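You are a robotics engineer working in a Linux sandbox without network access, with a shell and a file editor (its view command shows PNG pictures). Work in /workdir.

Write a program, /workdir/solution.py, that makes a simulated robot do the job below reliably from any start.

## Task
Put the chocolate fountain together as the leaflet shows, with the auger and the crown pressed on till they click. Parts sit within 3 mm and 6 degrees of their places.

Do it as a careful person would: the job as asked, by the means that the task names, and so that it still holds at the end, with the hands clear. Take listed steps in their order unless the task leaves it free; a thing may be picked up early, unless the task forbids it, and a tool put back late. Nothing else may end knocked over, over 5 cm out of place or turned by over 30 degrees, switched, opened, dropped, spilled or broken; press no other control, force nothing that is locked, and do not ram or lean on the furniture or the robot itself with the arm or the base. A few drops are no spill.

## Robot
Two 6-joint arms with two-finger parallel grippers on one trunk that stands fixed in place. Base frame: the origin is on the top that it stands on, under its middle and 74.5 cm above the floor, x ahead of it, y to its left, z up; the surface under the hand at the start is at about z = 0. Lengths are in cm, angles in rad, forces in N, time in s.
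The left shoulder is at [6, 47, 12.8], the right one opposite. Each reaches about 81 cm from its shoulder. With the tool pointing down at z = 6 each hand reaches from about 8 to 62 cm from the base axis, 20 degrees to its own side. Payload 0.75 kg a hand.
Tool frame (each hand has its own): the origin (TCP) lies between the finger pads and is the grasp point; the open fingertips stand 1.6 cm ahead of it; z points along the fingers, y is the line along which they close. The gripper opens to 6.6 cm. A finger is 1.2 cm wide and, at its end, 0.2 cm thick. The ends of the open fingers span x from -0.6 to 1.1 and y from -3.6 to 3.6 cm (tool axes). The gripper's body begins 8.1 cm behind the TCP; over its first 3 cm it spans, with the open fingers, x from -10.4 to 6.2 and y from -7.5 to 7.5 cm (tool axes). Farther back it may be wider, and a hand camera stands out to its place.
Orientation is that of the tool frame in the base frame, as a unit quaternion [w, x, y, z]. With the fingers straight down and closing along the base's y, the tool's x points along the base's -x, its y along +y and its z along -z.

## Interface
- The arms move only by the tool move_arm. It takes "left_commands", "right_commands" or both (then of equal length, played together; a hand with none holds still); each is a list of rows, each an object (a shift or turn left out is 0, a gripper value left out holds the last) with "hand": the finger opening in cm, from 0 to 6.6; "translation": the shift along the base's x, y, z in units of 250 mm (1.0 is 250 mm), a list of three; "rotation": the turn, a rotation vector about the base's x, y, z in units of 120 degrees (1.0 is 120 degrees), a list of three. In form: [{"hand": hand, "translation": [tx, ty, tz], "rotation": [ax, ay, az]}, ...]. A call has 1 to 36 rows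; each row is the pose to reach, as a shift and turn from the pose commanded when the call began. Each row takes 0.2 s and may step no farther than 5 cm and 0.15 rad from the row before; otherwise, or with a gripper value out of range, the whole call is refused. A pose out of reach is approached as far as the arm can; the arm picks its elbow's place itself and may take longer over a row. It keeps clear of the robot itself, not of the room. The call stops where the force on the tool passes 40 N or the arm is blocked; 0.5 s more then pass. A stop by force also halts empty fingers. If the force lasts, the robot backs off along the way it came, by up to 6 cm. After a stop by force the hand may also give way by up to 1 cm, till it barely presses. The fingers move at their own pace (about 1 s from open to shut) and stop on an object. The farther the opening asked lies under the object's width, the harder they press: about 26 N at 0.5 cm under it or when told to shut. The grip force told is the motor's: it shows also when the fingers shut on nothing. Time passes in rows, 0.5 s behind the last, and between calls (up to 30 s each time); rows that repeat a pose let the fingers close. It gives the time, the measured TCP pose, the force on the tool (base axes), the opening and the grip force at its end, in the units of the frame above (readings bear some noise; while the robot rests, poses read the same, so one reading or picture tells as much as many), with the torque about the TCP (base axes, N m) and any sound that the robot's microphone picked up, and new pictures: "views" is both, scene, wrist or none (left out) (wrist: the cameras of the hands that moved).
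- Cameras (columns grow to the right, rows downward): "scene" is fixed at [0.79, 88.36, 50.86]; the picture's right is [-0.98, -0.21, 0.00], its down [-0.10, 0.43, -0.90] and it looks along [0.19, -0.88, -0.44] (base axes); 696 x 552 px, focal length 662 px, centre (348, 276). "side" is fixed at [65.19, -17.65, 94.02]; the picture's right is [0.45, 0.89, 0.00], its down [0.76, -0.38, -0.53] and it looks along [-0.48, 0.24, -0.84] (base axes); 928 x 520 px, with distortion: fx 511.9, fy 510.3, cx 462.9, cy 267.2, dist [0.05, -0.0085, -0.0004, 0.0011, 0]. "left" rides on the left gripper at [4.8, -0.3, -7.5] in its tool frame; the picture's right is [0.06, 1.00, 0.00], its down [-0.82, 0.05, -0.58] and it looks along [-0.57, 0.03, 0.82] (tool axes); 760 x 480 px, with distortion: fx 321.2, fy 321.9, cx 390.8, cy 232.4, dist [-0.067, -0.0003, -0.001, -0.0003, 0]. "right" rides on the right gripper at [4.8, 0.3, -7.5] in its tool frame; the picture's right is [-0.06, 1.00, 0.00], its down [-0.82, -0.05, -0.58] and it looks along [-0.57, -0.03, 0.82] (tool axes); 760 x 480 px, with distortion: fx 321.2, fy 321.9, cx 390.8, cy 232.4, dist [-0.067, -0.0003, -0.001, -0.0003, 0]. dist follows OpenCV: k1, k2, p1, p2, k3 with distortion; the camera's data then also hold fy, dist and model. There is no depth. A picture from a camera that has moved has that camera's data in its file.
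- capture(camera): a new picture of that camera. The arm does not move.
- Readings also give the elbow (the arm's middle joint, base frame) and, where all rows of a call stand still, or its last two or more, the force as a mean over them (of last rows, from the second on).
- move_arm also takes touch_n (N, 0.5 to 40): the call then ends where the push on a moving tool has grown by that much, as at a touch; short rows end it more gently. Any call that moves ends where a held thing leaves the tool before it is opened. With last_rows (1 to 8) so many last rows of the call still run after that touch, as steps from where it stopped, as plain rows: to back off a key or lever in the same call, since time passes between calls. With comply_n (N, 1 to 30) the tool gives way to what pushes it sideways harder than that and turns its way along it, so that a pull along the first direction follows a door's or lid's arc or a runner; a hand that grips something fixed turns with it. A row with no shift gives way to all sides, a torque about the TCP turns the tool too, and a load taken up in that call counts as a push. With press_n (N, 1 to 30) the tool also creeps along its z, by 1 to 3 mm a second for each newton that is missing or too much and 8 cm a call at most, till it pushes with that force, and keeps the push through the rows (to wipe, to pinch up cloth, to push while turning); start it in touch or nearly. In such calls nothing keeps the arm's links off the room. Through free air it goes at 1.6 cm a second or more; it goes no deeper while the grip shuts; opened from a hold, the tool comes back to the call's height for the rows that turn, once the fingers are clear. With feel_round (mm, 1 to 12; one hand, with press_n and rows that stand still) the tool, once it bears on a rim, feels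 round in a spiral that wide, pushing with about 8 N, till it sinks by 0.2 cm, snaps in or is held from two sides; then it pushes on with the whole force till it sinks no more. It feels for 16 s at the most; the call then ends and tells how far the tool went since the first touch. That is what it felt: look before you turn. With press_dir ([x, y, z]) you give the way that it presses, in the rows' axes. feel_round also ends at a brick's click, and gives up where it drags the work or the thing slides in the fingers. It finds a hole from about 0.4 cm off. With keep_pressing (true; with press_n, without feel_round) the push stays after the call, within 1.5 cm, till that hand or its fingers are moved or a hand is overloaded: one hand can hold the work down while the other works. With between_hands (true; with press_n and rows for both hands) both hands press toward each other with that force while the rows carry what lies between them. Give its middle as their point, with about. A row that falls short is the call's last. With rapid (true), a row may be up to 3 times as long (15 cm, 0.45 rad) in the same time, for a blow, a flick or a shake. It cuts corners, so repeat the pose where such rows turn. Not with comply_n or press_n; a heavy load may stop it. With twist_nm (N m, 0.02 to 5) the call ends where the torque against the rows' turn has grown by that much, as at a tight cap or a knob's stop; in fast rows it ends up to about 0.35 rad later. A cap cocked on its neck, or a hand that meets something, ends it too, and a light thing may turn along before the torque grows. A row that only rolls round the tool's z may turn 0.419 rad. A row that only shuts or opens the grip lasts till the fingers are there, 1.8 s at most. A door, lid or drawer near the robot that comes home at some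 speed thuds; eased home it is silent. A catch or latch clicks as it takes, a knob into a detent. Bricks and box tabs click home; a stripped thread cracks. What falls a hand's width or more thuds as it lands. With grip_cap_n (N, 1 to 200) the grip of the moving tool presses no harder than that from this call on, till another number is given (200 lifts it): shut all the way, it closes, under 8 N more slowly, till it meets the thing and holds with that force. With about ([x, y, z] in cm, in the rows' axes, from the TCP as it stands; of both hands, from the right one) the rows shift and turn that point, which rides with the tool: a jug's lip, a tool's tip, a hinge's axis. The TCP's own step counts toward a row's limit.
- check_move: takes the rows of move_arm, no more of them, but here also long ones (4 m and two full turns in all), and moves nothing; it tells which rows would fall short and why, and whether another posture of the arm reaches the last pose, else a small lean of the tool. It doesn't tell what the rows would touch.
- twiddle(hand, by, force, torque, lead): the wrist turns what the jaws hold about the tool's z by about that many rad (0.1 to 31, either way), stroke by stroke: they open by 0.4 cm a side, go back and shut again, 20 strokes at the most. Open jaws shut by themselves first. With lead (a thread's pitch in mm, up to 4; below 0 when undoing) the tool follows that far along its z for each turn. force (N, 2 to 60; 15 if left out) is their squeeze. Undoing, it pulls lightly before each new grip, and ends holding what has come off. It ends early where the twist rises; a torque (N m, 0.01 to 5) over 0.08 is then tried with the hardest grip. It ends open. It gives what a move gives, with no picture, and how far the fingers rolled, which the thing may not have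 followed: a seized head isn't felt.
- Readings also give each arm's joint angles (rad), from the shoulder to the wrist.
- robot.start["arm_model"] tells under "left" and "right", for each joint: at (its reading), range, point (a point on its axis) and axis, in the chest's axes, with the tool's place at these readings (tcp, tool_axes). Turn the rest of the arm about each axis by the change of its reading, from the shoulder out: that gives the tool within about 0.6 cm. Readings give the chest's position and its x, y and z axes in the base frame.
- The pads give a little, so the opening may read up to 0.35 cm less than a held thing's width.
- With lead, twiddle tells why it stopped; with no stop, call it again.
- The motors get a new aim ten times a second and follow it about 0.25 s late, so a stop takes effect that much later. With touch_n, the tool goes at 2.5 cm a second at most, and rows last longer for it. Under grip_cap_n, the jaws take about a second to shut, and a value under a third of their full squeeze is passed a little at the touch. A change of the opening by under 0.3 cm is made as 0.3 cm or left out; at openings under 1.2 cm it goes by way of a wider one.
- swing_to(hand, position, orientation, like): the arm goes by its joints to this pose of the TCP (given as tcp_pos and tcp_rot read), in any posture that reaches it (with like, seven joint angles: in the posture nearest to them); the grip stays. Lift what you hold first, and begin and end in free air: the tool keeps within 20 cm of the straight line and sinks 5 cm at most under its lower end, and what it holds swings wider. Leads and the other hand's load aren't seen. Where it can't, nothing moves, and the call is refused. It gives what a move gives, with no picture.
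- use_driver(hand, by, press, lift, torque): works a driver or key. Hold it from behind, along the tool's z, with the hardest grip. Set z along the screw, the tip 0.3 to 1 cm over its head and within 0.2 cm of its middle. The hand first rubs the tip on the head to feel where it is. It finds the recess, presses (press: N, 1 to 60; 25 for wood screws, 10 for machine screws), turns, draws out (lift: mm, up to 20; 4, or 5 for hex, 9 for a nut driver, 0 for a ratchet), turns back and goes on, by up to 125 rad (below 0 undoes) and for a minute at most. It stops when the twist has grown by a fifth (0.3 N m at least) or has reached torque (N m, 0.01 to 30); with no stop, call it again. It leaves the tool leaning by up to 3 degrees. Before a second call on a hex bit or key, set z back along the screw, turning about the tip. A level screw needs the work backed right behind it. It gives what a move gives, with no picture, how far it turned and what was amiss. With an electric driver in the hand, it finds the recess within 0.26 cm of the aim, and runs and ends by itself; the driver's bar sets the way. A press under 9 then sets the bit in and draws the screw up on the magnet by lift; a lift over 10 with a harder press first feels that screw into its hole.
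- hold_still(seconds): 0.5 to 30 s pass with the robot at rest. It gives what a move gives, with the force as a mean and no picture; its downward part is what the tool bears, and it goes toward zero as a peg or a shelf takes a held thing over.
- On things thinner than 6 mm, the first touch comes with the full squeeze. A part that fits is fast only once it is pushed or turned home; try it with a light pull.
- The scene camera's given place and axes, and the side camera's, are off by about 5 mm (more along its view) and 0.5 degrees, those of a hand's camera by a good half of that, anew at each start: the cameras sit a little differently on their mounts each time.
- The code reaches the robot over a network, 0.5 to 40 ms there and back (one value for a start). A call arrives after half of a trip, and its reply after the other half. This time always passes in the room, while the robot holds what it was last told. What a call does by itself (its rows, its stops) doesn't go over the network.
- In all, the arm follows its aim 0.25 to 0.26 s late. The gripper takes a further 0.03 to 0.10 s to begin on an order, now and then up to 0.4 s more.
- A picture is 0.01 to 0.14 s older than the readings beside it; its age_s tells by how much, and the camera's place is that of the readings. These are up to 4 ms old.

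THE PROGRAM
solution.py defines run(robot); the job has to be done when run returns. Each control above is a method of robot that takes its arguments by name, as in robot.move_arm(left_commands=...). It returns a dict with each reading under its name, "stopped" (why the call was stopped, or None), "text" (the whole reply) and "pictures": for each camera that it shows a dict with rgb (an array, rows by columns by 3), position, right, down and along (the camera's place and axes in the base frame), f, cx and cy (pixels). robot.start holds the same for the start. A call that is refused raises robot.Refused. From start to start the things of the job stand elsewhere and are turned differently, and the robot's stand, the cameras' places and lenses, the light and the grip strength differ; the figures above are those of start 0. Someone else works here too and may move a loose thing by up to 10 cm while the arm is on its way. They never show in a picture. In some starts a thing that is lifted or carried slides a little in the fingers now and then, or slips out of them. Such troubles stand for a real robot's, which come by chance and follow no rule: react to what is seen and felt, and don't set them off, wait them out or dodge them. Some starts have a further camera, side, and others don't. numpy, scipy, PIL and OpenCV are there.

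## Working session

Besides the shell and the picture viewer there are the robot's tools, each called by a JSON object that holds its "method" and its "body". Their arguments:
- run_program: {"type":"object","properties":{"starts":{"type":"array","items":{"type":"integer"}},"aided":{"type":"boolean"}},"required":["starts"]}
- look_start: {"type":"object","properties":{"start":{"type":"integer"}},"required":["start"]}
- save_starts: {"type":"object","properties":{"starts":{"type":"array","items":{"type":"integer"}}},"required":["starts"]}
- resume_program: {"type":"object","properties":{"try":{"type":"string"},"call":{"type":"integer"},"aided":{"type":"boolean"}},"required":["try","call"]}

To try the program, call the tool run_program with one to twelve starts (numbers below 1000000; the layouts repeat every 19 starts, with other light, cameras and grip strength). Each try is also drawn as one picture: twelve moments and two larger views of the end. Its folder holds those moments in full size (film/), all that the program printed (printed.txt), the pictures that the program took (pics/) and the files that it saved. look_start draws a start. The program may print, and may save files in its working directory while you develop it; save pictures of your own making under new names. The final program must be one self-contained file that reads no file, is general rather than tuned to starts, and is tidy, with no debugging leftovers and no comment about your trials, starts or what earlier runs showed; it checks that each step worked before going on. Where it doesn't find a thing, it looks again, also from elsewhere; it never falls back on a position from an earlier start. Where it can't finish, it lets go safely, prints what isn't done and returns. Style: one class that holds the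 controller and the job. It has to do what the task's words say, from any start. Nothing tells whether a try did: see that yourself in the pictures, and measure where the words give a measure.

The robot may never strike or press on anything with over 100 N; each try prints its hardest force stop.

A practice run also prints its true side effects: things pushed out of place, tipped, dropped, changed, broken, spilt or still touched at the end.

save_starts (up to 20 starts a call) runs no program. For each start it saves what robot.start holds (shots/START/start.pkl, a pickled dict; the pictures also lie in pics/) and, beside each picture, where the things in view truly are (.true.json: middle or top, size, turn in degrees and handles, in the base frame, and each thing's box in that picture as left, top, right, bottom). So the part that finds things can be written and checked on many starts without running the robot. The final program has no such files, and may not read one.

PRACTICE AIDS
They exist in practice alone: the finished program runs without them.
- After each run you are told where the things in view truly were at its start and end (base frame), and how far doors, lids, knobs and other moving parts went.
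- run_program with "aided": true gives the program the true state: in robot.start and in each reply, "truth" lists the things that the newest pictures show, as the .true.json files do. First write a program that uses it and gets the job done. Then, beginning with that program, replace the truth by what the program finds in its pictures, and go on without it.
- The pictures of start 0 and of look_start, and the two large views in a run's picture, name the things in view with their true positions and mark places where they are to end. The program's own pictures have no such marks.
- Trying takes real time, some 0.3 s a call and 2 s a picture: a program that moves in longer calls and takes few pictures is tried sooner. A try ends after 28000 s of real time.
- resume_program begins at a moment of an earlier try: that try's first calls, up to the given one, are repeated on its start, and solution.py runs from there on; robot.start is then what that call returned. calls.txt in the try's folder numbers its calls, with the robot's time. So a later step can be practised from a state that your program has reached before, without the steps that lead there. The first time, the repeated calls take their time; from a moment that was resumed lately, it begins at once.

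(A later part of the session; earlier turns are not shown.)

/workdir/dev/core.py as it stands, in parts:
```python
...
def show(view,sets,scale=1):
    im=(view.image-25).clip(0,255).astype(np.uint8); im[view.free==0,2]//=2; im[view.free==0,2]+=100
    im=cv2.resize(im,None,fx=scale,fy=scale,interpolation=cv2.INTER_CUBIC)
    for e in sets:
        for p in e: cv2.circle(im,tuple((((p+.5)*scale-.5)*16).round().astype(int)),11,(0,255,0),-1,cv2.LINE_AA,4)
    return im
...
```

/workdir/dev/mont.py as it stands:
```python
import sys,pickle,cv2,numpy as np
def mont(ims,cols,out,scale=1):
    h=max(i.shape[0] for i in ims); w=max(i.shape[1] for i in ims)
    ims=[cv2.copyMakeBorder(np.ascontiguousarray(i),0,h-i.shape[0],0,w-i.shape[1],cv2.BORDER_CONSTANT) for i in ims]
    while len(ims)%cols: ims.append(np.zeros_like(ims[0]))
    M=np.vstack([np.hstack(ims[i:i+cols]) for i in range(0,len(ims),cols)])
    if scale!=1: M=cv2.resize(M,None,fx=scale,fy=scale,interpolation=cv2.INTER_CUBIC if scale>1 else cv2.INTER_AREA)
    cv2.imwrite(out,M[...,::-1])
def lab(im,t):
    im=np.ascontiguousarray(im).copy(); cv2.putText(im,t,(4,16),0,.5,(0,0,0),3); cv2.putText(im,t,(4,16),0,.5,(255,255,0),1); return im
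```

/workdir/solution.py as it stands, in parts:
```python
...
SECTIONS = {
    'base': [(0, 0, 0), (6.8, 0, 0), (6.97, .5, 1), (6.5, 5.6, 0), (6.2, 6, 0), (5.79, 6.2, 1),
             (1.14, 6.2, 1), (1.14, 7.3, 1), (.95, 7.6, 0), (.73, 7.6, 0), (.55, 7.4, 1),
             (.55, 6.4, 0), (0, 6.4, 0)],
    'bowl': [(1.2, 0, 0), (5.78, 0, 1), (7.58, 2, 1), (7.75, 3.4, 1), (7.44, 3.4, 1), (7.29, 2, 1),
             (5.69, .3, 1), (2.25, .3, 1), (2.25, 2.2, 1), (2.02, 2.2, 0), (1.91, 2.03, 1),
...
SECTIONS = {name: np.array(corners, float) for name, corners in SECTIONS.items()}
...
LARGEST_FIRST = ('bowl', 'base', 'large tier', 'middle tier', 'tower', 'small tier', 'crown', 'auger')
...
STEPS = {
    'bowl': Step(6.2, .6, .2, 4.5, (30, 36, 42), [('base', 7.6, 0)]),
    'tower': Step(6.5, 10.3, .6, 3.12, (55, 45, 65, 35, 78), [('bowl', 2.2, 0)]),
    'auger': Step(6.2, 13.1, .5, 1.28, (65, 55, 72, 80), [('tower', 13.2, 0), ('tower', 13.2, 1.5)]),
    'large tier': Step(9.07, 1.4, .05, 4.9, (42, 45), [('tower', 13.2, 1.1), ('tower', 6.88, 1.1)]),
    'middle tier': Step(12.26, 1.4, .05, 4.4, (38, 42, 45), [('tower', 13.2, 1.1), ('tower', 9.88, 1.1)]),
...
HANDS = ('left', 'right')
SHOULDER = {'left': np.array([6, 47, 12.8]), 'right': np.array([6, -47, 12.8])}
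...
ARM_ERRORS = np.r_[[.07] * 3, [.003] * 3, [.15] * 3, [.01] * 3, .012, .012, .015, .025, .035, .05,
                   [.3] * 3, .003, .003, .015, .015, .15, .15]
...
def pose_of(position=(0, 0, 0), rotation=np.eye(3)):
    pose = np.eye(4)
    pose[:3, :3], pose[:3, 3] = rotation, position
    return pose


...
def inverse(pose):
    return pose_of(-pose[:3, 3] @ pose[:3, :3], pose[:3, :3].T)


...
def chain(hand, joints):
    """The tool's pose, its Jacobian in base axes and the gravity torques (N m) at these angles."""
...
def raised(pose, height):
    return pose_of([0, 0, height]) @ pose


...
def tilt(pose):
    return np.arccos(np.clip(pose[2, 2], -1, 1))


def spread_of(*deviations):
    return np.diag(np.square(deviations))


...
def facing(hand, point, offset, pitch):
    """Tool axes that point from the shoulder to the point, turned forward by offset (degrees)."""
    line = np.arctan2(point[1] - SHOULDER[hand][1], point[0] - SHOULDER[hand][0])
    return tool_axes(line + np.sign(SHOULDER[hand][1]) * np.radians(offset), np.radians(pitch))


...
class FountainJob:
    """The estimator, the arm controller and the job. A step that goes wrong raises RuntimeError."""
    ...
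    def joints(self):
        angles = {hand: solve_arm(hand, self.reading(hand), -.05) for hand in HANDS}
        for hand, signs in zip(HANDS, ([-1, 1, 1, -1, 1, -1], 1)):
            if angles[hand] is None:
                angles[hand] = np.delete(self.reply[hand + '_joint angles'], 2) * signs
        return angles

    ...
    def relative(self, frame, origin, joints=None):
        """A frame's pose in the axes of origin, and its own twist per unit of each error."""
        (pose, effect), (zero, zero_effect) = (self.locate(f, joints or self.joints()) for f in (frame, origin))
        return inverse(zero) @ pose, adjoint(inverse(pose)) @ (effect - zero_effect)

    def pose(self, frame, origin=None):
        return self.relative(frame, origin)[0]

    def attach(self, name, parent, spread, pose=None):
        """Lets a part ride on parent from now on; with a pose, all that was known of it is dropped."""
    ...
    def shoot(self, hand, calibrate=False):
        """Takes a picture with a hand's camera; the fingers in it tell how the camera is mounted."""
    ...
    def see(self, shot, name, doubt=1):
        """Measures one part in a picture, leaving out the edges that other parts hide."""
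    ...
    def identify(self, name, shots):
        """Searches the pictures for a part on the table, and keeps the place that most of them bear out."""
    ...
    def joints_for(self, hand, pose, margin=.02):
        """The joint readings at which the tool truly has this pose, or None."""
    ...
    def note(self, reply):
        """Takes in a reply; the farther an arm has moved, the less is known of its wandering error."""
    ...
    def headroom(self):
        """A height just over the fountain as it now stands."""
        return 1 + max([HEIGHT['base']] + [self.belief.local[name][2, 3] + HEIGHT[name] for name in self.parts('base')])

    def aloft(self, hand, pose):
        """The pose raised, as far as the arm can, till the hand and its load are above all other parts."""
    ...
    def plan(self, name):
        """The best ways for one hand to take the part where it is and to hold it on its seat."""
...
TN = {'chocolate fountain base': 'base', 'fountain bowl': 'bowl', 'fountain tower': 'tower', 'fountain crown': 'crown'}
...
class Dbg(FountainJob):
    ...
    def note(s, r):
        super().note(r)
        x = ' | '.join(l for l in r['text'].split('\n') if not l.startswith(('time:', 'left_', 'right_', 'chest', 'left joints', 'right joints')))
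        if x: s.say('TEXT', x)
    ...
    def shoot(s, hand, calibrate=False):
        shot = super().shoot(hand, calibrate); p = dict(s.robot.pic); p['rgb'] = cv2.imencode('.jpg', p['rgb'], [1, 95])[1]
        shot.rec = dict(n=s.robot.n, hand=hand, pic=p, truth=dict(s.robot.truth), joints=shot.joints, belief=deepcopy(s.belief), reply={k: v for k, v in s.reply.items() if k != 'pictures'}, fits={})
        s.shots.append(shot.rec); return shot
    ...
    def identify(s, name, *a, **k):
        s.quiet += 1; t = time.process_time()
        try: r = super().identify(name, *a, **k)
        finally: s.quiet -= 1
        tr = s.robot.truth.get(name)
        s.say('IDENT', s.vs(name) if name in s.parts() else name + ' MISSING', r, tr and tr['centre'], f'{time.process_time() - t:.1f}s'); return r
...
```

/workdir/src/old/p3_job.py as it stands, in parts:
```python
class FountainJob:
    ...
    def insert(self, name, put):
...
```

```bash
cd /workdir/dev; cat > pl.py <<'E'
import sys,json,glob; sys.path.insert(0,'/workdir')
from solution import *
class R: Refused=Exception
def job(s):
    T={}
    for f in glob.glob(f'../shots/{s}/pics/*.true.json')+glob.glob(f'../shots/{s}/*.true.json'):
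        d=json.load(open(f))
        if isinstance(d,dict): d=d.get('things',d)
        for t in d: T[TN.get(t['name'],t['name'])]=t
    r=R(); r.start=pickle.load(open(f'../shots/{s}/start.pkl','rb')); j=FountainJob(r)
    for n in SECTIONS: j.attach(n,None,np.zeros((6,6)),pose_of([*T[n]['centre'][:2],T[n]['foot_top_z'][0]]))
    return j
def desc(w):
    y=facing(w.hand,w.pose[:3,3],0,0)[:,1]; return round(np.degrees(np.arctan2(np.cross(y,w.pose[:3,1])[2],y@w.pose[:3,1]))*np.sign(SHOULDER[w.hand][1]))
if __name__=='__main__':
  for s in sys.argv[1:]:
    j=job(s); t=time.process_time(); print(s,end=': ')
    for n in STEPS:
        try:
            a,b=j.plan(n); h=a.hand; P=j.pose(n); j.attach(n,h,np.zeros((6,6)),inverse(a.pose)@P)
            A,B=j.aloft(h,a.pose),j.aloft(h,raised(b.pose,j.headroom()+.5-STEPS[n].seat)); qa,qb=j.joints_for(h,A),j.joints_for(h,B)
            W=[chain(h,qa+(qb-qa)*u).pose@j.belief.local[n] for u in np.linspace(0,1,11)]
            print(f'{n[:3]} {h[0]} {180-np.degrees(tilt(a.pose)):.0f} {desc(a)}/{desc(b)} c{a.cost:.0f}/{b.cost:.0f} t{np.degrees(max(tilt(w) for w in W)):.0f} z{min(w[2,3] for w in W):.0f}',end=' | ')
        except RuntimeError as e: print(n,'FAIL',end=' | ')
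        j.attach(n,'base',np.zeros((6,6)),pose_of([0,0,STEPS[n].seat])); j.todo.remove(n)
    print(round(time.process_time()-t),flush=True)
E
export OMP_NUM_THREADS=1 OPENBLAS_NUM_THREADS=1; (python3 pl.py 0 1 2 3 4 5 6 7 8 9 > /tmp/a2.txt 2>&1 & python3 pl.py 10 11 12 13 14 15 16 17 18 > /tmp/b2.txt 2>&1; wait); cat /tmp/a2.txt /tmp/b2.txt
```

```text
0: bow l 30 -34/-22 c1/0 t1 z18 | tow l 55 -60/-22 c1/0 t8 z18 | aug l 65 -15/-22 c0/0 t0 z22 | lar r 42 -29/-11 c6/0 t1 z24 | mid r 38 -33/-11 c1/0 t2 z24 | sma r 38 -28/-11 c1/0 t1 z24 | cro r 38 30/13 c1/0 t1 z24 | 3
1: bow l 30 -61/14 c1/0 t50 z18 | tow l 55 28/22 c1/0 t2 z18 | aug l 65 18/22 c0/0 t0 z22 | lar r 42 -48/-25 c2/0 t2 z24 | mid r 38 -44/-8 c1/0 t6 z24 | sma r 38 27/8 c0/0 t2 z24 | cro r 38 31/8 c1/0 t2 z24 | 3
2: bow l 30 -33/13 c1/0 t55 z18 | tow l 55 62/21 c1/0 t8 z17 | aug l 65 -15/-20 c0/0 t0 z22 | lar r 42 -28/-18 c7/0 t1 z24 | mid r 38 -25/-9 c1/0 t1 z24 | sma r 38 -30/-9 c1/0 t1 z24 | cro r 38 -30/-9 c1/0 t2 z24 | 3
3: bow l 30 31/10 c1/0 t1 z18 | tow l 35 -105/-6 c3/0 t18 z18 | aug l 65 18/19 c0/0 t0 z22 | lar r 42 -36/-11 c2/0 t2 z24 | mid r 38 25/13 c1/0 t1 z24 | sma r 38 -31/-11 c1/0 t1 z24 | cro r 38 30/13 c1/0 t1 z24 | 3
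4: bow l 30 -28/-17 c0/0 t0 z18 | tow l 55 -37/-26 c1/0 t4 z18 | aug l 65 17/23 c0/0 t0 z22 | lar r 42 73/24 c6/0 t5 z23 | mid r 38 -58/-9 c1/0 t9 z24 | sma r 38 25/7 c0/0 t2 z24 | cro r 38 30/7 c1/0 t2 z24 | 3
5: bow l 30 -33/-23 c1/0 t0 z18 | tow l 55 71/33 c1/1 t6 z18 | aug l 65 -15/-24 c0/0 t0 z22 | lar r 42 -58/-11 c11/0 t6 z23 | mid r 38 27/14 c0/0 t1 z24 | sma r 38 31/14 c1/0 t1 z24 | cro r 38 -30/-10 c1/0 t2 z24 | 3
6: bow l 30 32/7 c1/0 t1 z18 | tow l 55 34/24 c1/0 t2 z18 | aug l 65 -18/-25 c0/0 t0 z22 | lar r 42 -42/-22 c3/0 t1 z24 | mid r 38 -52/-6 c1/0 t9 z23 | sma r 38 26/10 c0/0 t1 z24 | cro r 38 30/10 c1/0 t1 z24 | 3
7: bow l 30 30/21 c1/0 t0 z18 | tow l 55 39/29 c1/1 t3 z18 | aug l 65 -19/-19 c0/0 t0 z22 | lar r 42 -32/-22 c9/0 t1 z24 | mid r 38 33/11 c1/0 t3 z24 | sma r 38 -32/-14 c1/0 t2 z24 | cro r 38 33/11 c1/0 t2 z24 | 3
8: bow l 30 -42/-35 c1/1 t0 z18 | tow l 55 24/29 c0/1 t0 z18 | aug l 65 20/21 c0/0 t0 z22 | lar r 42 -47/-19 c2/0 t3 z23 | mid r 38 -60/-11 c1/0 t9 z23 | sma r 38 28/6 c0/0 t3 z24 | cro r 38 31/6 c1/0 t2 z24 | 3
9: bow l 30 -61/-33 c1/1 t2 z18 | tow l 55 78/24 c2/0 t10 z16 | aug l 65 29/24 c1/0 t1 z22 | lar r 42 -24/-8 c5/0 t1 z24 | mid r 38 30/9 c1/0 t2 z24 | sma r 38 -30/-7 c1/0 t2 z24 | cro r 38 -31/-7 c1/0 t2 z24 | 3
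10: bow l 30 -36/-32 c1/1 t0 z18 | tow l 55 -81/-32 c1/1 t8 z17 | aug l 65 -23/-24 c0/0 t0 z22 | lar r 42 -79/-20 c4/0 t7 z22 | mid r 38 -33/-12 c1/0 t3 z24 | sma r 38 -29/-12 c1/0 t1 z24 | cro r 38 -32/-12 c1/0 t2 z24 | 3
11: bow l 30 32/24 c1/0 t0 z18 | tow l 55 48/24 c1/0 t4 z18 | aug l 65 -15/-24 c0/0 t0 z22 | large tier FAIL | mid r 38 -26/-12 c0/0 t1 z24 | sma r 38 32/12 c1/0 t2 z24 | cro r 38 31/12 c1/0 t1 z24 | 3
12: bow l 30 32/18 c1/0 t1 z18 | tow l 55 74/26 c1/0 t9 z17 | aug l 65 -15/-23 c0/0 t0 z22 | large tier FAIL | mid r 38 27/12 c0/0 t1 z24 | sma r 38 -32/-12 c1/0 t1 z24 | cro r 38 -32/-12 c1/0 t2 z24 | 3
13: bow l 30 -46/-5 c1/0 t4 z18 | tow l 55 39/19 c1/0 t5 z18 | aug l 65 24/19 c0/0 t1 z22 | large tier FAIL | mid r 38 -25/-12 c1/0 t1 z24 | sma r 38 29/12 c1/0 t1 z24 | cro r 38 29/12 c1/0 t1 z24 | 3
14: bow l 30 -33/-28 c1/0 t0 z18 | tow l 55 77/20 c1/0 t12 z16 | aug l 65 19/21 c0/0 t0 z22 | lar r 42 -29/-17 c4/0 t1 z24 | mid r 38 -26/-9 c0/0 t2 z24 | sma r 38 -29/-9 c1/0 t2 z24 | cro r 38 -29/-9 c1/0 t1 z24 | 3
15: bow l 30 33/6 c1/0 t2 z18 | tow l 55 -67/-18 c1/0 t13 z18 | aug l 65 15/22 c0/0 t0 z22 | lar r 42 -45/-18 c2/0 t3 z24 | mid r 38 -39/-10 c1/0 t4 z24 | sma r 38 -28/-10 c0/0 t2 z24 | cro r 38 32/7 c1/0 t2 z24 | 3
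16: bow l 30 -33/-24 c1/0 t0 z18 | tow l 35 -106/-7 c3/0 t18 z18 | aug l 65 -15/-24 c0/0 t0 z22 | lar r 42 78/13 c9/0 t9 z22 | mid r 38 -26/-11 c0/0 t1 z24 | sma r 38 -33/-11 c1/0 t2 z24 | cro r 38 -29/-11 c1/0 t1 z24 | 3
17: bow l 30 -36/-31 c1/1 t0 z18 | tow l 55 -63/-31 c1/1 t5 z18 | aug l 65 -17/-23 c0/0 t0 z22 | lar r 42 -33/-25 c3/0 t0 z24 | mid r 38 50/8 c1/0 t8 z24 | sma r 38 33/8 c1/0 t3 z24 | cro r 38 31/8 c1/0 t2 z24 | 3
18: bow l 30 -36/-37 c1/1 t0 z18 | tow l 55 60/28 c1/0 t5 z18 | aug l 65 -23/-21 c0/0 t0 z22 | lar r 42 -87/-18 c3/0 t9 z22 | mid r 38 44/6 c1/0 t7 z24 | sma r 38 30/6 c1/0 t2 z24 | cro r 38 -31/-10 c1/0 t2 z24 | 3
```

```bash
cd /workdir/dev; cat > u9.py <<'E'
import sys; sys.path.insert(0,'/workdir')
from solution import *
for s,n in (('10','bowl'),('6','bowl'),('6','tower'),('3','tower')):
    L=pickle.load(open(f'../runs/006_start{s}/log.pkl','rb'))['pics']
    print(s,n,[(e['cam'][0],e['truth'].get(n,{}).get('centre'),e['truth'].get(n,{}).get('n')) for e in L])
E
python3 u9.py
```

```text
10 bowl [('l', None, None), ('l', None, None), ('l', None, None), ('l', None, None), ('r', None, None), ('r', None, None), ('r', None, None), ('r', None, None)]
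6 bowl [('l', None, None), ('l', None, None), ('l', None, None), ('l', None, None), ('r', None, None), ('r', None, None), ('r', None, None), ('r', None, None)]
6 tower [('l', None, None), ('l', None, None), ('l', None, None), ('l', None, None), ('r', None, None), ('r', None, None), ('r', None, None), ('r', None, None)]
3 tower [('l', None, None), ('l', None, None), ('l', None, None), ('l', None, None), ('r', None, None), ('r', None, None), ('r', None, None), ('r', None, None)]
```

```bash
cd /workdir/dev; cat > u9.py <<'E'
import sys; sys.path.insert(0,'/workdir')
from solution import *
for s,n in (('10','bowl'),('6','bowl'),('6','tower'),('3','tower')):
    L=pickle.load(open(f'../runs/006_start{s}/log.pkl','rb'))['pics']; n='fountain '+n
    print(s,n,[(e['cam'][0],e['truth'].get(n,{}).get('centre')) for e in L])
class R:
    Refused=Exception
    def capture(s,camera): return {'pictures':{camera:s.e['pic']},'truth':list(s.e['truth'].values())}
for s,n in (('10','bowl'),('6','bowl')):
    L=pickle.load(open(f'../runs/006_start{s}/log.pkl','rb'))['pics']; r=R(); r.start=L[0]['last']; j=Dbg(r); j.out=sys.stdout
    shots=[]
    for e in L: j.quiet=1; r.e=e; j.note(e['last']); shots.append(j.shoot(e['cam'],True))
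    j.identify(n,shots); j.quiet=0
    for sh in shots: j.see(sh,n); print(j.pose(n)[:3,3])
    for h in HANDS: print(j.belief.errors[h][6:]/ARM_ERRORS[6:])
E
python3 u9.py
```

```text
10 fountain bowl [('l', [31.0, 28.5, 2.1]), ('l', [31.0, 28.5, 2.1]), ('l', [31.0, 28.5, 2.1]), ('l', [31.0, 28.5, 2.1]), ('r', [31.0, 28.5, 2.1]), ('r', [31.0, 28.5, 2.1]), ('r', [31.0, 28.5, 2.1]), ('r', [31.0, 28.5, 2.1])]
6 fountain bowl [('l', [36.5, 21.6, 2.1]), ('l', [36.5, 21.6, 2.1]), ('l', [36.5, 21.6, 2.1]), ('l', [36.5, 21.6, 2.1]), ('r', [36.5, 21.6, 2.1]), ('r', [36.5, 21.6, 2.1]), ('r', [36.5, 21.6, 2.1]), ('r', [36.5, 21.6, 2.1])]
6 fountain tower [('l', [13.4, 22.5, 6.6]), ('l', [13.4, 22.5, 6.6]), ('l', [13.4, 22.5, 6.6]), ('l', [13.4, 22.5, 6.6]), ('r', [13.4, 22.5, 6.6]), ('r', [13.4, 22.5, 6.6]), ('r', [13.4, 22.5, 6.6]), ('r', [13.4, 22.5, 6.6])]
3 fountain tower [('l', [16.8, 38.1, 6.6]), ('l', [16.8, 38.1, 6.6]), ('l', [16.8, 38.1, 6.6]), ('l', [16.8, 38.1, 6.6]), ('r', [16.8, 38.1, 6.6]), ('r', [16.8, 38.1, 6.6]), ('r', [16.8, 38.1, 6.6]), ('r', [16.8, 38.1, 6.6])]
[8 31.1] IDENT bowl [30.91 27.9   0.31] tilt [ 0.1 -0.1] ERR [-0.09 -0.6  -0.09] true z 0.4 tilt 0 0.34050642508050466 [31.0, 28.5, 2.1] 11.5s
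[8 31.1]  fit l bowl q 0.34 in 0.76 sh 0.82 n 402 [-0.05  0.07  0.04  0.13  0.02 -0.01] 
[30.86 27.97  0.32]
[8 31.1]  fit l bowl q 0.43 in 0.86 sh 0.29 n 121 [ 0.02 -0.04  0.02 -0.09  0.22  0.01] 
[30.84 27.94  0.32]
[8 31.1]  fit l bowl q 0.40 in 0.79 sh 0.81 n 325 [ 0.04 -0.01 -0.02 -0.07 -0.01  0.02] 
[30.87 27.95  0.33]
[8 31.1]  fit l bowl q 0.38 in 0.79 sh 1.00 n 467 [ 0.02  0.01 -0.04  0.05 -0.05  0.  ] 
[30.87 27.97  0.34]
[30.87 27.97  0.34]
[8 31.1]  fit r bowl q 0.33 in 0.21 sh 0.38 n 123 [ 0.02 -0.07  0.12  0.08 -0.21  0.12] 
[30.85 27.94  0.34]
[30.85 27.94  0.34]
[30.85 27.94  0.34]
[-0.14  0.65 -0.1  -0.04 -0.22  0.13  0.32 -0.1  -0.16 -2.26  0.01  0.65  0.38 -0.02 -0.33 -0.32 -0.1   0.25  0.53 -0.78  0.15]
[ 0.05 -0.08  0.03  0.06 -0.04 -0.02  0.28  0.13 -0.09  0.31 -0.34 -0.1  -0.03  0.2   0.    0.16 -0.07  0.03 -0.05  0.02  0.08]
[8 31.1] IDENT bowl [36.47 20.94  0.35] tilt [-0.  -0.1] ERR [-0.03 -0.66 -0.05] true z 0.4 tilt 0 0.37608958164512923 [36.5, 21.6, 2.1] 13.5s
[8 31.1]  fit l bowl q 0.42 in 0.67 sh 1.00 n 474 [ 0.03 -0.02  0.03 -0.05  0.01 -0.01] 
[36.5  20.99  0.35]
[8 31.1]  fit l bowl q 0.46 in 0.63 sh 0.26 n 112 [ 0.02  0.01 -0.03 -0.16  0.2   0.01] 
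[36.52 20.99  0.36]
[8 31.1]  fit l bowl q 0.38 in 0.70 sh 0.85 n 314 [ 0.01  0.01 -0.01  0.16 -0.13 -0.  ] 
[36.52 21.    0.36]
[8 31.1]  fit l bowl q 0.43 in 0.74 sh 1.00 n 428 [ 0.01 -0.01 -0.   -0.05 -0.02  0.  ] 
[36.53 21.01  0.37]
[8 31.1]  fit r bowl q 0.35 in 0.17 sh 0.15 n 44 [ 0.15 -0.19 -0.01  0.04 -0.07 -0.01] 
[36.53 21.04  0.36]
[8 31.1]  fit r bowl q 0.39 in 0.20 sh 0.39 n 144 [-0.05 -0.01  0.06  0.21  0.01 -0.01] 
[36.48 20.95  0.34]
[36.48 20.95  0.34]
[36.48 20.95  0.34]
[ 0.21  0.12  0.34  0.38 -0.03  0.04 -0.77  0.39 -0.29 -0.02 -0.59  0.22 -1.12 -0.72 -0.47 -0.25 -0.35  0.03  0.03  0.26  0.3 ]
[ 0.16  0.15 -0.08 -0.05 -0.05 -0.19 -1.22 -0.05 -0.7  -0.56 -0.28 -0.94  0.59  0.27  0.34  1.2  -0.48 -0.08  0.08  0.17  0.12]
```

```bash
cd /workdir/dev; cat > u9.py <<'E'
import sys; sys.path.insert(0,'/workdir')
from solution import *
class R:
    Refused=Exception
    def capture(s,camera): return {'pictures':{camera:s.e['pic']},'truth':list(s.e['truth'].values())}
for s,n in (('10','bowl'),):
    L=pickle.load(open(f'../runs/006_start{s}/log.pkl','rb'))['pics']; r=R(); r.start=L[0]['last']; j=Dbg(r); j.out=sys.stdout
    shots=[]
    for e in L: j.quiet=1; r.e=e; j.note(e['last']); shots.append(j.shoot(e['cam'],True))
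    for k in LARGEST_FIRST:
        j.identify(k,shots); print(j.pose(n)[:3,3], j.belief.errors['left'][6:]/ARM_ERRORS[6:])
E
OMP_NUM_THREADS=1 OPENBLAS_NUM_THREADS=1 python3 u9.py
```

```text
[8 31.1] IDENT bowl [30.91 27.9   0.31] tilt [ 0.1 -0.1] ERR [-0.09 -0.6  -0.09] true z 0.4 tilt 0 0.34050642508050466 [31.0, 28.5, 2.1] 6.8s
[30.91 27.9   0.31] [-0.14  0.64 -0.08 -0.16 -0.25  0.12  0.32 -0.18 -0.02 -2.18 -0.04  0.62  0.39 -0.04 -0.23 -0.38  0.01  0.19  0.38 -0.68  0.1 ]
[8 31.1] IDENT base [25.67  5.02  0.04] tilt [ 0.9 -1.4] ERR [-0.47  0.53  0.04] true z 0.0 tilt 0 0.4385987308960136 [26.2, 4.4, 3.8] 4.3s
[30.6  26.97  0.18] [-0.28  0.78 -0.14  0.02 -0.05  0.14  0.6  -0.25 -0.27 -2.33  0.03  0.68  0.18 -0.11 -0.55  0.29 -0.07  0.34  0.56 -1.04  0.17]
[8 31.1] IDENT large tier [ 32.44 -15.61   0.25] tilt [-0.  -0.1] ERR [-0.26 -0.21 -0.2 ] true z 0.4 tilt 0 0.31145011340899337 [32.7, -15.4, 1.7] 4.7s
[30.84 26.17  0.12] [-0.5   0.67 -0.08  0.53  0.41  0.15  1.36 -0.36 -0.25 -2.59  0.05  0.75  0.11 -0.04 -0.81  0.17 -0.16  0.27  0.68 -1.03 -0.04]
[8 31.1] IDENT middle tier [ 20.08 -26.16   0.25] tilt [ 0. -0.] ERR [-0.12 -0.16 -0.2 ] true z 0.4 tilt 0 0.29328285381918956 [20.2, -26.0, 1.7] 4.5s
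[31.01 26.16  0.12] [-0.53  0.71 -0.05  0.58  0.43  0.15  1.51 -0.41 -0.26 -2.62  0.05  0.76  0.09 -0.07 -0.86  0.19 -0.18  0.25  0.68 -1.03 -0.06]
[8 31.1] IDENT tower [ 3.96 30.14 -0.16] tilt [ 0.  -0.1] ERR [-0.03 -0.27 -0.16] true z 0.0 tilt 0 0.22744530904058624 [4.0, 30.4, 6.6] 4.6s
[31.07 26.13  0.19] [-0.33  0.5  -0.12  0.38  0.18  0.15  1.46 -0.11 -0.36 -2.53  0.07  0.73  0.23 -0.05 -0.59  0.15 -0.23  0.26  0.66 -1.01  0.02]
[8 31.1] IDENT small tier [ 19.88 -14.5    0.24] tilt [0. 0.] ERR [ 0.19 -0.   -0.21] true z 0.4 tilt 0 0.27134243718865636 [19.7, -14.5, 1.7] 4.5s
[31.11 26.09  0.2 ] [-0.35  0.57 -0.08  0.36  0.13  0.15  1.48 -0.16 -0.34 -2.51  0.06  0.73  0.19 -0.05 -0.57  0.16 -0.22  0.21  0.6  -0.95  0.01]
[8 31.1] IDENT crown [ 32.96 -30.19   0.25] tilt [ 0. -0.] ERR [-0.14 -0.19 -0.2 ] true z 0.4 tilt 0 0.31599032504167035 [33.1, -30.0, 1.8] 4.8s
[31.1  26.09  0.2 ] [-0.35  0.53 -0.07  0.35  0.15  0.15  1.49 -0.18 -0.33 -2.51  0.06  0.73  0.17 -0.02 -0.58  0.15 -0.22  0.21  0.6  -0.94  0.  ]
[8 31.1] IDENT auger [18.64 19.36  0.29] tilt [ 0.2 -0.1] ERR [ 0.16 -0.15 -0.11] true z 0.4 tilt 0 0.28502325710426907 [18.5, 19.5, 8.0] 9.2s
[31.37 26.06  0.23] [-0.35  0.51 -0.04  0.22  0.11  0.14  1.49 -0.23 -0.37 -2.46  0.12  0.72  0.55  0.32 -0.67  0.15 -0.3   0.23  0.53 -0.99 -0.03]
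```

```bash
cd /workdir/dev; cat > u9.py <<'E'
import sys; sys.path.insert(0,'/workdir')
from solution import *
class R:
    Refused=Exception
    def capture(s,camera): return {'pictures':{camera:s.e['pic']},'truth':list(s.e['truth'].values())}
for s,n in (('10','bowl'),):
    L=pickle.load(open(f'../runs/006_start{s}/log.pkl','rb'))['pics']; r=R(); r.start=L[0]['last']; j=Dbg(r); j.out=sys.stdout
    shots=[]
    for e in L: j.quiet=1; r.e=e; j.note(e['last']); shots.append(j.shoot(e['cam'],True))
    j.quiet=0
    for k,p in (('bowl',[31,28,.3]),('base',[26,4.4,0]),('large tier',[32.7,-15.4,.3])):
        j.attach(k,None,spread_of(1,1,.2,.004,.004,0),pose_of(p))
        for sh in shots:
            j.see(sh,k); print('   ',j.pose(n)[:3,3],j.pose(k)[:3,3],np.diag(j.belief.spread)[j.slot[n]]**.5, np.linalg.eigvalsh(j.belief.spread).min())
E
OMP_NUM_THREADS=1 OPENBLAS_NUM_THREADS=1 python3 u9.py
```

```text
[8 31.1]  fit l bowl q 0.35 in 0.75 sh 0.82 n 402 [ 1.31  1.34  0.48  1.46 -1.33 -1.19] 
    [31.23 28.26  0.32] [31.23 28.26  0.32] [0.66 0.67 0.19 0.   0.   0.  ] -1.1098843538524133e-19
[8 31.1]  fit l bowl q 0.44 in 0.85 sh 0.28 n 120 [-0.91 -0.34 -0.2  -0.43  0.32  1.88] 
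    [30.54 28.6   0.34] [30.54 28.6   0.34] [0.46 0.55 0.19 0.   0.   0.  ] -3.5894487890148825e-20
[8 31.1]  fit l bowl q 0.41 in 0.79 sh 0.82 n 327 [ 0.54  0.32 -0.1   0.13 -0.01  0.3 ] 
    [30.82 27.97  0.31] [30.82 27.97  0.31] [0.38 0.41 0.19 0.   0.   0.  ] -9.557222333877144e-20
[8 31.1]  fit l bowl q 0.38 in 0.79 sh 1.00 n 467 [ 0.12  0.01 -0.07  0.1  -0.02  0.04] 
    [30.9  28.03  0.32] [30.9  28.03  0.32] [0.37 0.39 0.18 0.   0.   0.  ] -4.9350890550911575e-20
    [30.9  28.03  0.32] [30.9  28.03  0.32] [0.37 0.39 0.18 0.   0.   0.  ] -4.9350890550911575e-20
[8 31.1]  fit r bowl q 0.33 in 0.21 sh 0.37 n 122 [ 0.59 -1.03 -0.19 -0.46 -0.17 -0.61] 
    [30.88 27.92  0.32] [30.88 27.92  0.32] [0.36 0.36 0.18 0.   0.   0.  ] -3.1296128707654934e-22
    [30.88 27.92  0.32] [30.88 27.92  0.32] [0.36 0.36 0.18 0.   0.   0.  ] -3.1296128707654934e-22
    [30.88 27.92  0.32] [30.88 27.92  0.32] [0.36 0.36 0.18 0.   0.   0.  ] -3.1296128707654934e-22
[8 31.1]  fit l base q 0.47 in 0.66 sh 0.79 n 116 [-0.18 -0.44  0.4  -0.79  0.35 -0.05] 
    [30.92 27.98  0.22] [25.88  4.03  0.13] [0.32 0.34 0.15 0.   0.   0.  ] -5.095432850823039e-22
[8 31.1]  fit l base q 0.48 in 0.84 sh 1.00 n 124 [ 0.01 -0.13  0.11 -0.18 -0.01 -0.03] 
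    [30.87 27.95  0.28] [25.82  3.97  0.08] [0.32 0.33 0.15 0.   0.   0.  ] -7.940937406350064e-23
    [30.87 27.95  0.28] [25.82  3.97  0.08] [0.32 0.33 0.15 0.   0.   0.  ] -7.940937406350064e-23
[8 31.1]  fit l base q 0.47 in 0.73 sh 0.91 n 115 [-0.03  0.09 -0.1   0.01  0.7  -0.09] 
    [30.91 27.96  0.29] [25.87  4.09  0.07] [0.32 0.33 0.15 0.   0.   0.  ] -7.940933972238122e-22
[8 31.1]  fit r base q 0.48 in 0.83 sh 1.00 n 128 [ 0.24  2.51  1.44  3.41  2.   -2.58] 
    [30.81 27.68  0.27] [25.96  4.73  0.18] [0.31 0.31 0.15 0.   0.   0.  ] 0.0
[8 31.1]  fit r base q 0.41 in 0.73 sh 0.91 n 138 [-0.1   0.07  1.15  1.19 -0.37 -0.42] 
    [30.71 27.73  0.23] [25.83  5.5   0.27] [0.3  0.3  0.14 0.   0.   0.  ] -7.940933884072846e-23
    [30.71 27.73  0.23] [25.83  5.5   0.27] [0.3  0.3  0.14 0.   0.   0.  ] -7.940933884072846e-23
[8 31.1]  fit r base q 0.47 in 0.74 sh 0.81 n 88 [ 0.01  0.06 -0.09 -0.09  0.17 -0.05] 
    [30.74 27.75  0.23] [25.89  5.52  0.27] [0.28 0.29 0.14 0.   0.   0.  ] -7.775497763492082e-23
[8 31.1]  fit l large tier q 0.35 in 0.71 sh 0.61 n 85 [-0.68 -0.76 -0.13  0.16  0.09 -0.13] 
    [30.8  27.83  0.25] [ 32.2  -16.07   0.25] [0.27 0.28 0.14 0.   0.   0.  ] -2.0466706742762864e-21
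[8 31.1]  fit l large tier q 0.31 in 0.65 sh 0.94 n 165 [-0.06 -0.02  0.2  -0.41  0.06 -0.  ] 
    [30.79 27.85  0.29] [ 32.19 -16.06   0.21] [0.27 0.28 0.13 0.   0.   0.  ] -3.614805041854258e-21
    [30.79 27.85  0.29] [ 32.19 -16.06   0.21] [0.27 0.28 0.13 0.   0.   0.  ] -3.614805041854258e-21
[8 31.1]  fit l large tier q 0.33 in 0.69 sh 0.71 n 87 [ 0.01  0.05 -0.02  0.17  0.06 -0.01] 
    [30.8  27.85  0.29] [ 32.22 -16.05   0.21] [0.27 0.28 0.13 0.   0.   0.  ] -1.8286503621474093e-21
[8 31.1]  fit r large tier q 0.37 in 0.61 sh 1.00 n 215 [ 0.46  1.88 -0.06  0.27  0.22  0.1 ] 
    [30.8  27.92  0.24] [ 32.63 -14.3    0.26] [0.26 0.27 0.13 0.   0.   0.  ] -1.7462544674881405e-21
[8 31.1]  fit r large tier q 0.31 in 0.52 sh 0.96 n 197 [-0.07  0.07 -0.13  0.33 -0.1   0.05] 
    [30.76 27.81  0.23] [ 32.5  -14.41   0.23] [0.25 0.26 0.13 0.   0.   0.  ] -9.353597462543121e-22
[8 31.1]  fit r large tier q 0.30 in 0.67 sh 0.92 n 153 [-0.73 -0.26 -0.6  -0.24  0.72 -0.06] 
    [30.79 27.74  0.19] [ 32.02 -14.59   0.24] [0.25 0.26 0.13 0.   0.   0.  ] -1.4740536944549766e-21
[8 31.1]  fit r large tier q 0.34 in 0.70 sh 0.94 n 169 [ 0.59  0.19  0.06  0.51 -0.07  0.04] 
    [30.73 27.5   0.14] [ 32.59 -14.65   0.33] [0.25 0.24 0.13 0.   0.   0.  ] -7.166780024032572e-22
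```

```bash
cd /workdir/dev; cat > u9.py <<'E'
import sys; sys.path.insert(0,'/workdir')
from solution import *
class R:
    Refused=Exception
    def capture(s,camera): return {'pictures':{camera:s.e['pic']},'truth':list(s.e['truth'].values())}
for s,n in (('10','bowl'),):
    L=pickle.load(open(f'../runs/006_start{s}/log.pkl','rb'))['pics']; r=R(); r.start=L[0]['last']; j=Dbg(r); j.out=sys.stdout
    shots=[]
    for e in L:
        j.quiet=0; r.e=e; j.note(e['last']); shots.append(j.shoot(e['cam'],True)); print(j.joints()[e['cam']],e['last'][e['cam']+'_joint angles'])
    j.quiet=0
    for k,p in (('large tier',[32.7,-15.4,.3]),('middle tier',[20.2,-26,.3]),('base',[26,4.4,0])):
        j.attach(k,None,spread_of(1,1,.2,.004,.004,0),pose_of(p))
        for sh in shots[4:]+shots[:4]:
            if j.see(sh,k).count: print('   ',j.pose(k)[:3,3],j.belief.errors['right']/ARM_ERRORS)
E
OMP_NUM_THREADS=1 OPENBLAS_NUM_THREADS=1 python3 u9.py
```

```text
[1 10.0]  fit l left q 0.48 in 0.92 sh 1.00 n 160 [ 0.06  0.23 -0.18  0.15  0.02  0.44] 
[-0.89 -0.34  1.77  0.2   1.26  2.75] [0.894, -0.342, 0.0, 1.768, -0.197, 1.264, -2.747]
[2 12.1]  fit l left q 0.50 in 0.92 sh 1.00 n 160 [0.   0.   0.   0.03 0.03 0.14] 
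[-1.16 -0.01  1.46  0.21  1.15  2.76] [1.166, -0.01, 0.0, 1.464, -0.215, 1.154, -2.761]
[3 14.7]  fit l left q 0.48 in 0.89 sh 1.00 n 160 [-0.   -0.    0.01  0.01 -0.    0.07] 
[-1.54 -0.6   1.84  0.18  1.51  2.76] [1.543, -0.599, 0.0, 1.845, -0.178, 1.51, -2.758]
[4 17.0]  fit l left q 0.50 in 0.94 sh 1.00 n 160 [ 0.   -0.   -0.    0.04  0.02  0.04] 
[-0.76 -0.54  1.84  0.2   1.38  2.75] [0.757, -0.536, 0.0, 1.841, -0.204, 1.382, -2.747]
[5 24.1]  fit r right q 0.51 in 0.97 sh 1.00 n 160 [ 0.01 -0.33 -0.07  0.28  0.07 -0.07] 
[ 0.9  -0.34  1.75 -0.21  1.28 -2.74] [0.904, -0.34, 0.0, 1.747, -0.206, 1.283, -2.742]
[6 26.2]  fit r right q 0.52 in 0.94 sh 1.00 n 160 [-0.   -0.    0.    0.1   0.01 -0.02] 
[ 1.17 -0.01  1.45 -0.23  1.17 -2.75] [1.175, -0.012, 0.0, 1.449, -0.232, 1.171, -2.749]
[7 28.8]  fit r right q 0.51 in 0.94 sh 1.00 n 160 [ 0.   -0.   -0.    0.05  0.02 -0.01] 
[ 1.55 -0.59  1.82 -0.18  1.53 -2.75] [1.548, -0.59, 0.0, 1.822, -0.185, 1.532, -2.747]
[8 31.1]  fit r right q 0.52 in 0.94 sh 1.00 n 160 [ 0.   -0.    0.    0.02  0.02 -0.02] 
[ 0.77 -0.53  1.82 -0.22  1.41 -2.73] [0.768, -0.527, 0.0, 1.819, -0.222, 1.407, -2.731]
[8 31.1]  fit r large tier q 0.37 in 0.61 sh 1.00 n 216 [-1.    1.1   0.08  2.5   1.87 -2.24] 
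    [ 32.68 -15.67   0.29] [ 0.    0.02  0.02 -0.1  -0.08  0.    0.04 -0.03 -0.03 -0.37  0.07 -0.2   0.08  0.06 -0.05 -0.97  0.06 -1.01  0.01  0.08  0.08  0.04 -0.04 -0.08  0.01  0.04  0.04]
[8 31.1]  fit r large tier q 0.30 in 0.53 sh 0.97 n 199 [-0.26 -0.22  0.02 -0.19  0.21 -0.55] 
    [ 33.12 -15.58   0.32] [-0.02  0.01 -0.02  0.01  0.12  0.09  0.08  0.19  0.18 -0.11  0.14 -0.27 -0.04  0.34  0.05 -1.14 -0.27 -1.33 -0.07  0.05 -0.08 -0.05 -0.01 -0.08 -0.28  0.29  0.08]
[8 31.1]  fit r large tier q 0.30 in 0.71 sh 0.92 n 153 [-0.21  0.04 -0.06  0.01 -0.08  0.15] 
    [ 33.14 -15.84   0.3 ] [-0.01  0.02 -0.    0.14  0.18  0.12  0.02  0.37  0.08  0.03  0.21 -0.25  0.02  0.14  0.08 -1.34 -0.15 -1.24 -0.05  0.1  -0.01  0.1   0.06 -0.07 -0.22  0.29 -0.05]
[8 31.1]  fit r large tier q 0.34 in 0.71 sh 0.93 n 168 [-0.09 -0.04  0.02  0.05  0.09  0.  ] 
    [ 33.28 -16.04   0.25] [-0.02 -0.03  0.04 -0.03  0.11  0.06 -0.    0.17  0.02  0.15  0.17 -0.24 -0.45  0.02  0.27 -1.38 -0.27 -1.19 -0.08 -0.12  0.18  0.09  0.3  -0.24 -0.26  0.12 -0.07]
[8 31.1]  fit l large tier q 0.35 in 0.71 sh 0.61 n 85 [ 1.57  1.2  -0.98  1.3  -0.54  1.11] 
    [ 33.34 -16.04   0.25] [ 0.   -0.02  0.03 -0.02  0.09  0.06 -0.    0.17  0.03  0.15  0.17 -0.24 -0.5   0.02  0.26 -1.38 -0.27 -1.19  0.01 -0.09  0.15  0.07  0.28 -0.24 -0.24  0.11 -0.07]
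[8 31.1]  fit l large tier q 0.31 in 0.67 sh 0.94 n 166 [-0.4  -0.12  0.75 -0.73 -0.36  0.27] 
    [ 33.16 -15.99   0.22] [-0.06 -0.03  0.05 -0.01  0.14  0.08 -0.02  0.17  0.02  0.18  0.18 -0.24 -0.3   0.02  0.31 -1.38 -0.3  -1.19 -0.27 -0.12  0.21  0.12  0.35 -0.23 -0.32  0.18 -0.08]
[8 31.1]  fit l large tier q 0.33 in 0.68 sh 0.73 n 88 [ 0.21  0.02  0.14 -0.04 -0.24 -0.12] 
    [ 33.06 -15.9    0.25] [-0.09 -0.    0.07  0.03  0.18  0.09 -0.01  0.16 -0.02  0.23  0.15 -0.24 -0.14 -0.01  0.33 -1.4  -0.32 -1.18 -0.37 -0.02  0.32  0.15  0.4  -0.24 -0.36  0.23 -0.08]
[8 31.1]  fit r middle tier q 0.32 in 0.67 sh 1.00 n 171 [ 0.32 -0.4  -0.08  0.1  -0.03  0.01] 
    [ 20.5  -26.38   0.27] [-0.1   0.01  0.09  0.01  0.23  0.08  0.03  0.14 -0.04  0.23  0.1  -0.24 -0.15  0.02  0.31 -1.41 -0.31 -1.18 -0.42  0.03  0.39  0.17  0.39 -0.26 -0.37  0.25 -0.06]
[8 31.1]  fit r middle tier q 0.32 in 0.63 sh 1.00 n 151 [-0.04  0.01 -0.01 -0.18  0.09  0.  ] 
    [ 20.46 -26.39   0.23] [-0.1   0.    0.11  0.06  0.18  0.09 -0.08  0.08 -0.11  0.41  0.16 -0.24 -0.05  0.    0.34 -1.46 -0.31 -1.18 -0.42  0.01  0.45  0.15  0.41 -0.32 -0.43  0.24 -0.15]
[8 31.1]  fit r middle tier q 0.29 in 0.59 sh 0.95 n 157 [ 0.01  0.08 -0.04  0.12  0.04 -0.  ] 
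    [ 20.5  -26.36   0.23] [-0.08  0.    0.11  0.04  0.07  0.01 -0.13  0.04 -0.1  -0.01  0.41 -0.24 -0.26  0.21  0.19 -1.26 -0.22 -1.22 -0.34  0.01  0.45  0.22  0.28 -0.42 -0.47  0.31 -0.09]
[8 31.1]  fit r middle tier q 0.31 in 0.60 sh 1.00 n 167 [-0.04  0.06 -0.02  0.1   0.05  0.  ] 
    [ 20.52 -26.34   0.26] [-0.08  0.01  0.1  -0.1   0.13 -0.04 -0.04  0.14 -0.02 -0.04  0.42 -0.24 -0.25  0.17  0.26 -1.26 -0.25 -1.21 -0.34  0.05  0.41  0.13  0.25 -0.57 -0.44  0.37 -0.15]
[8 31.1]  fit l middle tier q 0.32 in 0.61 sh 1.00 n 126 [ 0.06 -0.06 -0.05  0.09 -0.01 -0.  ] 
    [ 20.47 -26.39   0.25] [-0.08 -0.04  0.1  -0.16  0.07 -0.04 -0.07  0.13 -0.02 -0.06  0.46 -0.24 -0.05  0.12  0.28 -1.24 -0.25 -1.22 -0.34 -0.19  0.41  0.15  0.27 -0.56 -0.47  0.37 -0.16]
[8 31.1]  fit r base q 0.48 in 0.83 sh 1.00 n 128 [ 0.68 -0.55 -0.17  0.12  0.05 -0.04] 
    [26.63  3.86 -0.09] [-0.1  -0.03  0.11 -0.16  0.09 -0.04 -0.07  0.1  -0.05 -0.06  0.45 -0.24  0.01  0.1   0.26 -1.25 -0.25 -1.22 -0.41 -0.15  0.48  0.15  0.27 -0.57 -0.49  0.4  -0.17]
[8 31.1]  fit r base q 0.42 in 0.73 sh 0.91 n 138 [0.03 0.04 0.12 0.33 0.04 0.01] 
    [26.64  3.86 -0.11] [-0.12 -0.03  0.08 -0.21  0.09 -0.09 -0.01  0.11  0.    0.01  0.36 -0.24  0.    0.08  0.19 -1.28 -0.22 -1.22 -0.49 -0.13  0.35  0.37  0.1  -0.63 -0.33  0.4  -0.21]
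[8 31.1]  fit r base q 0.47 in 0.79 sh 0.81 n 88 [-0.03  0.11  0.02  0.12  0.07  0.  ] 
    [26.68  3.86 -0.07] [-0.1  -0.04  0.08 -0.3   0.28 -0.14 -0.09  0.01 -0.07 -0.01  0.51 -0.24 -0.04  0.23  0.24 -1.27 -0.22 -1.22 -0.43 -0.16  0.35  0.18 -0.04 -0.78 -0.17  0.36 -0.4 ]
[8 31.1]  fit l base q 0.44 in 0.77 sh 0.81 n 116 [-0.04  0.25  0.16 -0.08 -0.26  0.  ] 
    [26.55  3.97 -0.12] [-0.11 -0.01  0.09 -0.35  0.2  -0.14 -0.1  -0.08 -0.07 -0.04  0.46 -0.24  0.15  0.2   0.26 -1.28 -0.23 -1.22 -0.47 -0.06  0.41  0.17  0.   -0.74 -0.28  0.44 -0.35]
[8 31.1]  fit l base q 0.47 in 0.85 sh 1.00 n 123 [0.05 0.09 0.31 0.11 0.16 0.13] 
    [26.63  3.91 -0.1 ] [-0.11 -0.03  0.08 -0.31  0.22 -0.14 -0.09 -0.02 -0.05 -0.02  0.48 -0.24  0.02  0.17  0.25 -1.28 -0.22 -1.22 -0.49 -0.15  0.36  0.16 -0.01 -0.74 -0.23  0.41 -0.37]
[8 31.1]  fit l base q 0.46 in 0.87 sh 0.91 n 114 [ 0.01  0.07  0.07 -0.17 -0.35 -0.04] 
    [26.58  3.93 -0.1 ] [-0.12 -0.03  0.08 -0.32  0.24 -0.13 -0.07  0.   -0.04 -0.02  0.47 -0.24  0.08  0.18  0.26 -1.27 -0.23 -1.22 -0.5  -0.11  0.36  0.17 -0.   -0.74 -0.25  0.43 -0.36]
```

```bash
cd /workdir/dev; cat > u9.py <<'E'
import sys; sys.path.insert(0,'/workdir')
from solution import *
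class R:
    Refused=Exception
    def capture(s,camera): return {'pictures':{camera:s.e['pic']},'truth':list(s.e['truth'].values())}
for s,n in (('10','bowl'),):
    L=pickle.load(open(f'../runs/006_start{s}/log.pkl','rb'))['pics']; r=R(); r.start=L[0]['last']; j=Dbg(r); j.out=sys.stdout
    shots=[]
    for e in L: j.quiet=1; r.e=e; j.note(e['last']); shots.append(j.shoot(e['cam'],True))
    for k,p in (('bowl',[31,28,.3]),('base',[26,4.4,0])):
        j.attach(k,None,spread_of(1,1,.2,.004,.004,0),pose_of(p))
        for sh in shots[:4]: j.see(sh,k)
    j.quiet=0; B=deepcopy(j.belief)
    for pre in (0,1):
        j.belief=deepcopy(B)
        if pre: f=j.see(shots[5],'bowl'); print(j.belief.errors['right']/ARM_ERRORS)
        for sh in shots[4:]:
            j.see(sh,'base'); print('  ',j.pose('base')[:3,3],j.belief.errors['right']/ARM_ERRORS)
from core import show,mont
T=j.relative('bowl',shots[5].camera,shots[5].joints)[0]
mont([show(shots[5].view,[shots[5].rec['fits']['bowl'][2]],1.5)],1,'../v/a.png')
E
OMP_NUM_THREADS=1 OPENBLAS_NUM_THREADS=1 python3 u9.py
```

```text
[8 31.1]  fit r base q 0.48 in 0.82 sh 1.00 n 128 [ 0.42  1.65  1.16  3.2   1.87 -3.05] 
   [25.91  4.    0.03] [-0.01  0.08  0.07 -0.16 -0.05  0.    0.12 -0.15 -0.1  -0.47 -0.11 -0.27  0.37  0.14 -0.23 -0.83  0.18 -1.33 -0.04  0.33  0.29  0.1  -0.17 -0.07  0.02  0.13  0.14]
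[8 31.1]  fit r base q 0.43 in 0.71 sh 0.91 n 138 [ 0.07 -0.13  0.13  0.31  0.   -0.02] 
   [26.07  4.04  0.03] [-0.03  0.08  0.07 -0.18  0.08  0.03  0.29 -0.05  0.03 -0.42 -0.26 -0.26  0.59  0.38 -0.28 -1.04  0.08 -1.3  -0.15  0.35  0.32  0.27 -0.24 -0.07 -0.12  0.39  0.28]
   [26.07  4.04  0.03] [-0.03  0.08  0.07 -0.18  0.08  0.03  0.29 -0.05  0.03 -0.42 -0.26 -0.26  0.59  0.38 -0.28 -1.04  0.08 -1.3  -0.15  0.35  0.32  0.27 -0.24 -0.07 -0.12  0.39  0.28]
[8 31.1]  fit r base q 0.47 in 0.78 sh 0.81 n 88 [-0.18  0.15 -0.01  0.25  0.09 -0.  ] 
   [25.9   3.85 -0.03] [-0.15  0.11  0.1  -0.16  0.41 -0.06  0.15 -0.21  0.   -0.15 -0.11 -0.23  0.84  0.23 -0.04 -1.32  0.21 -1.13 -0.66  0.47  0.41  0.11 -0.23 -0.49  0.02  0.53 -0.06]
[8 31.1]  fit r bowl q 0.33 in 0.20 sh 0.39 n 125 [ 0.34 -0.94 -0.36  0.02  1.76 -2.12] 
[-0.01  0.06 -0.   -0.02 -0.06  0.02  0.07 -0.1   0.05 -0.11  0.09 -0.14  0.34  0.14 -0.16 -0.26 -0.62 -0.72 -0.03  0.25 -0.01  0.17 -0.12 -0.02 -0.1   0.02  0.11]
[8 31.1]  fit r base q 0.48 in 0.82 sh 1.00 n 129 [ 0.42  2.03  1.19  2.87  0.74 -1.82] 
   [26.02  4.55  0.14] [ 0.02  0.24 -0.07 -0.12  0.35  0.07  0.38 -0.11  0.5  -0.58 -0.19 -0.32  0.37  0.77  0.49 -0.85 -0.39 -1.58  0.07  1.04 -0.31 -2.71  0.2  -0.05 -0.5   0.21  0.44]
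[8 31.1]  fit r base q 0.41 in 0.72 sh 0.91 n 138 [ 0.26  0.2   1.21  1.12 -0.51 -0.11] 
   [26.14  5.54  0.22] [-0.    0.2  -0.11  0.04  0.36  0.12  0.24  0.05  0.56 -0.23  0.09 -0.29  0.18  1.06  0.45 -0.52 -0.91 -1.47 -0.01  0.85 -0.48 -1.22  0.2  -0.02 -0.6   0.27  0.37]
   [26.14  5.54  0.22] [-0.    0.2  -0.11  0.04  0.36  0.12  0.24  0.05  0.56 -0.23  0.09 -0.29  0.18  1.06  0.45 -0.52 -0.91 -1.47 -0.01  0.85 -0.48 -1.22  0.2  -0.02 -0.6   0.27  0.37]
[8 31.1]  fit r base q 0.47 in 0.76 sh 0.81 n 88 [-0.17 -0.11 -0.08 -0.05 -0.01  0.12] 
   [26.01  5.54  0.22] [-0.    0.19 -0.09  0.05  0.24  0.11  0.18 -0.05  0.45 -0.23  0.08 -0.27  0.27  0.95  0.44 -0.5  -0.88 -1.35 -0.    0.83 -0.39 -1.12  0.27 -0.01 -0.56  0.14  0.35]
```

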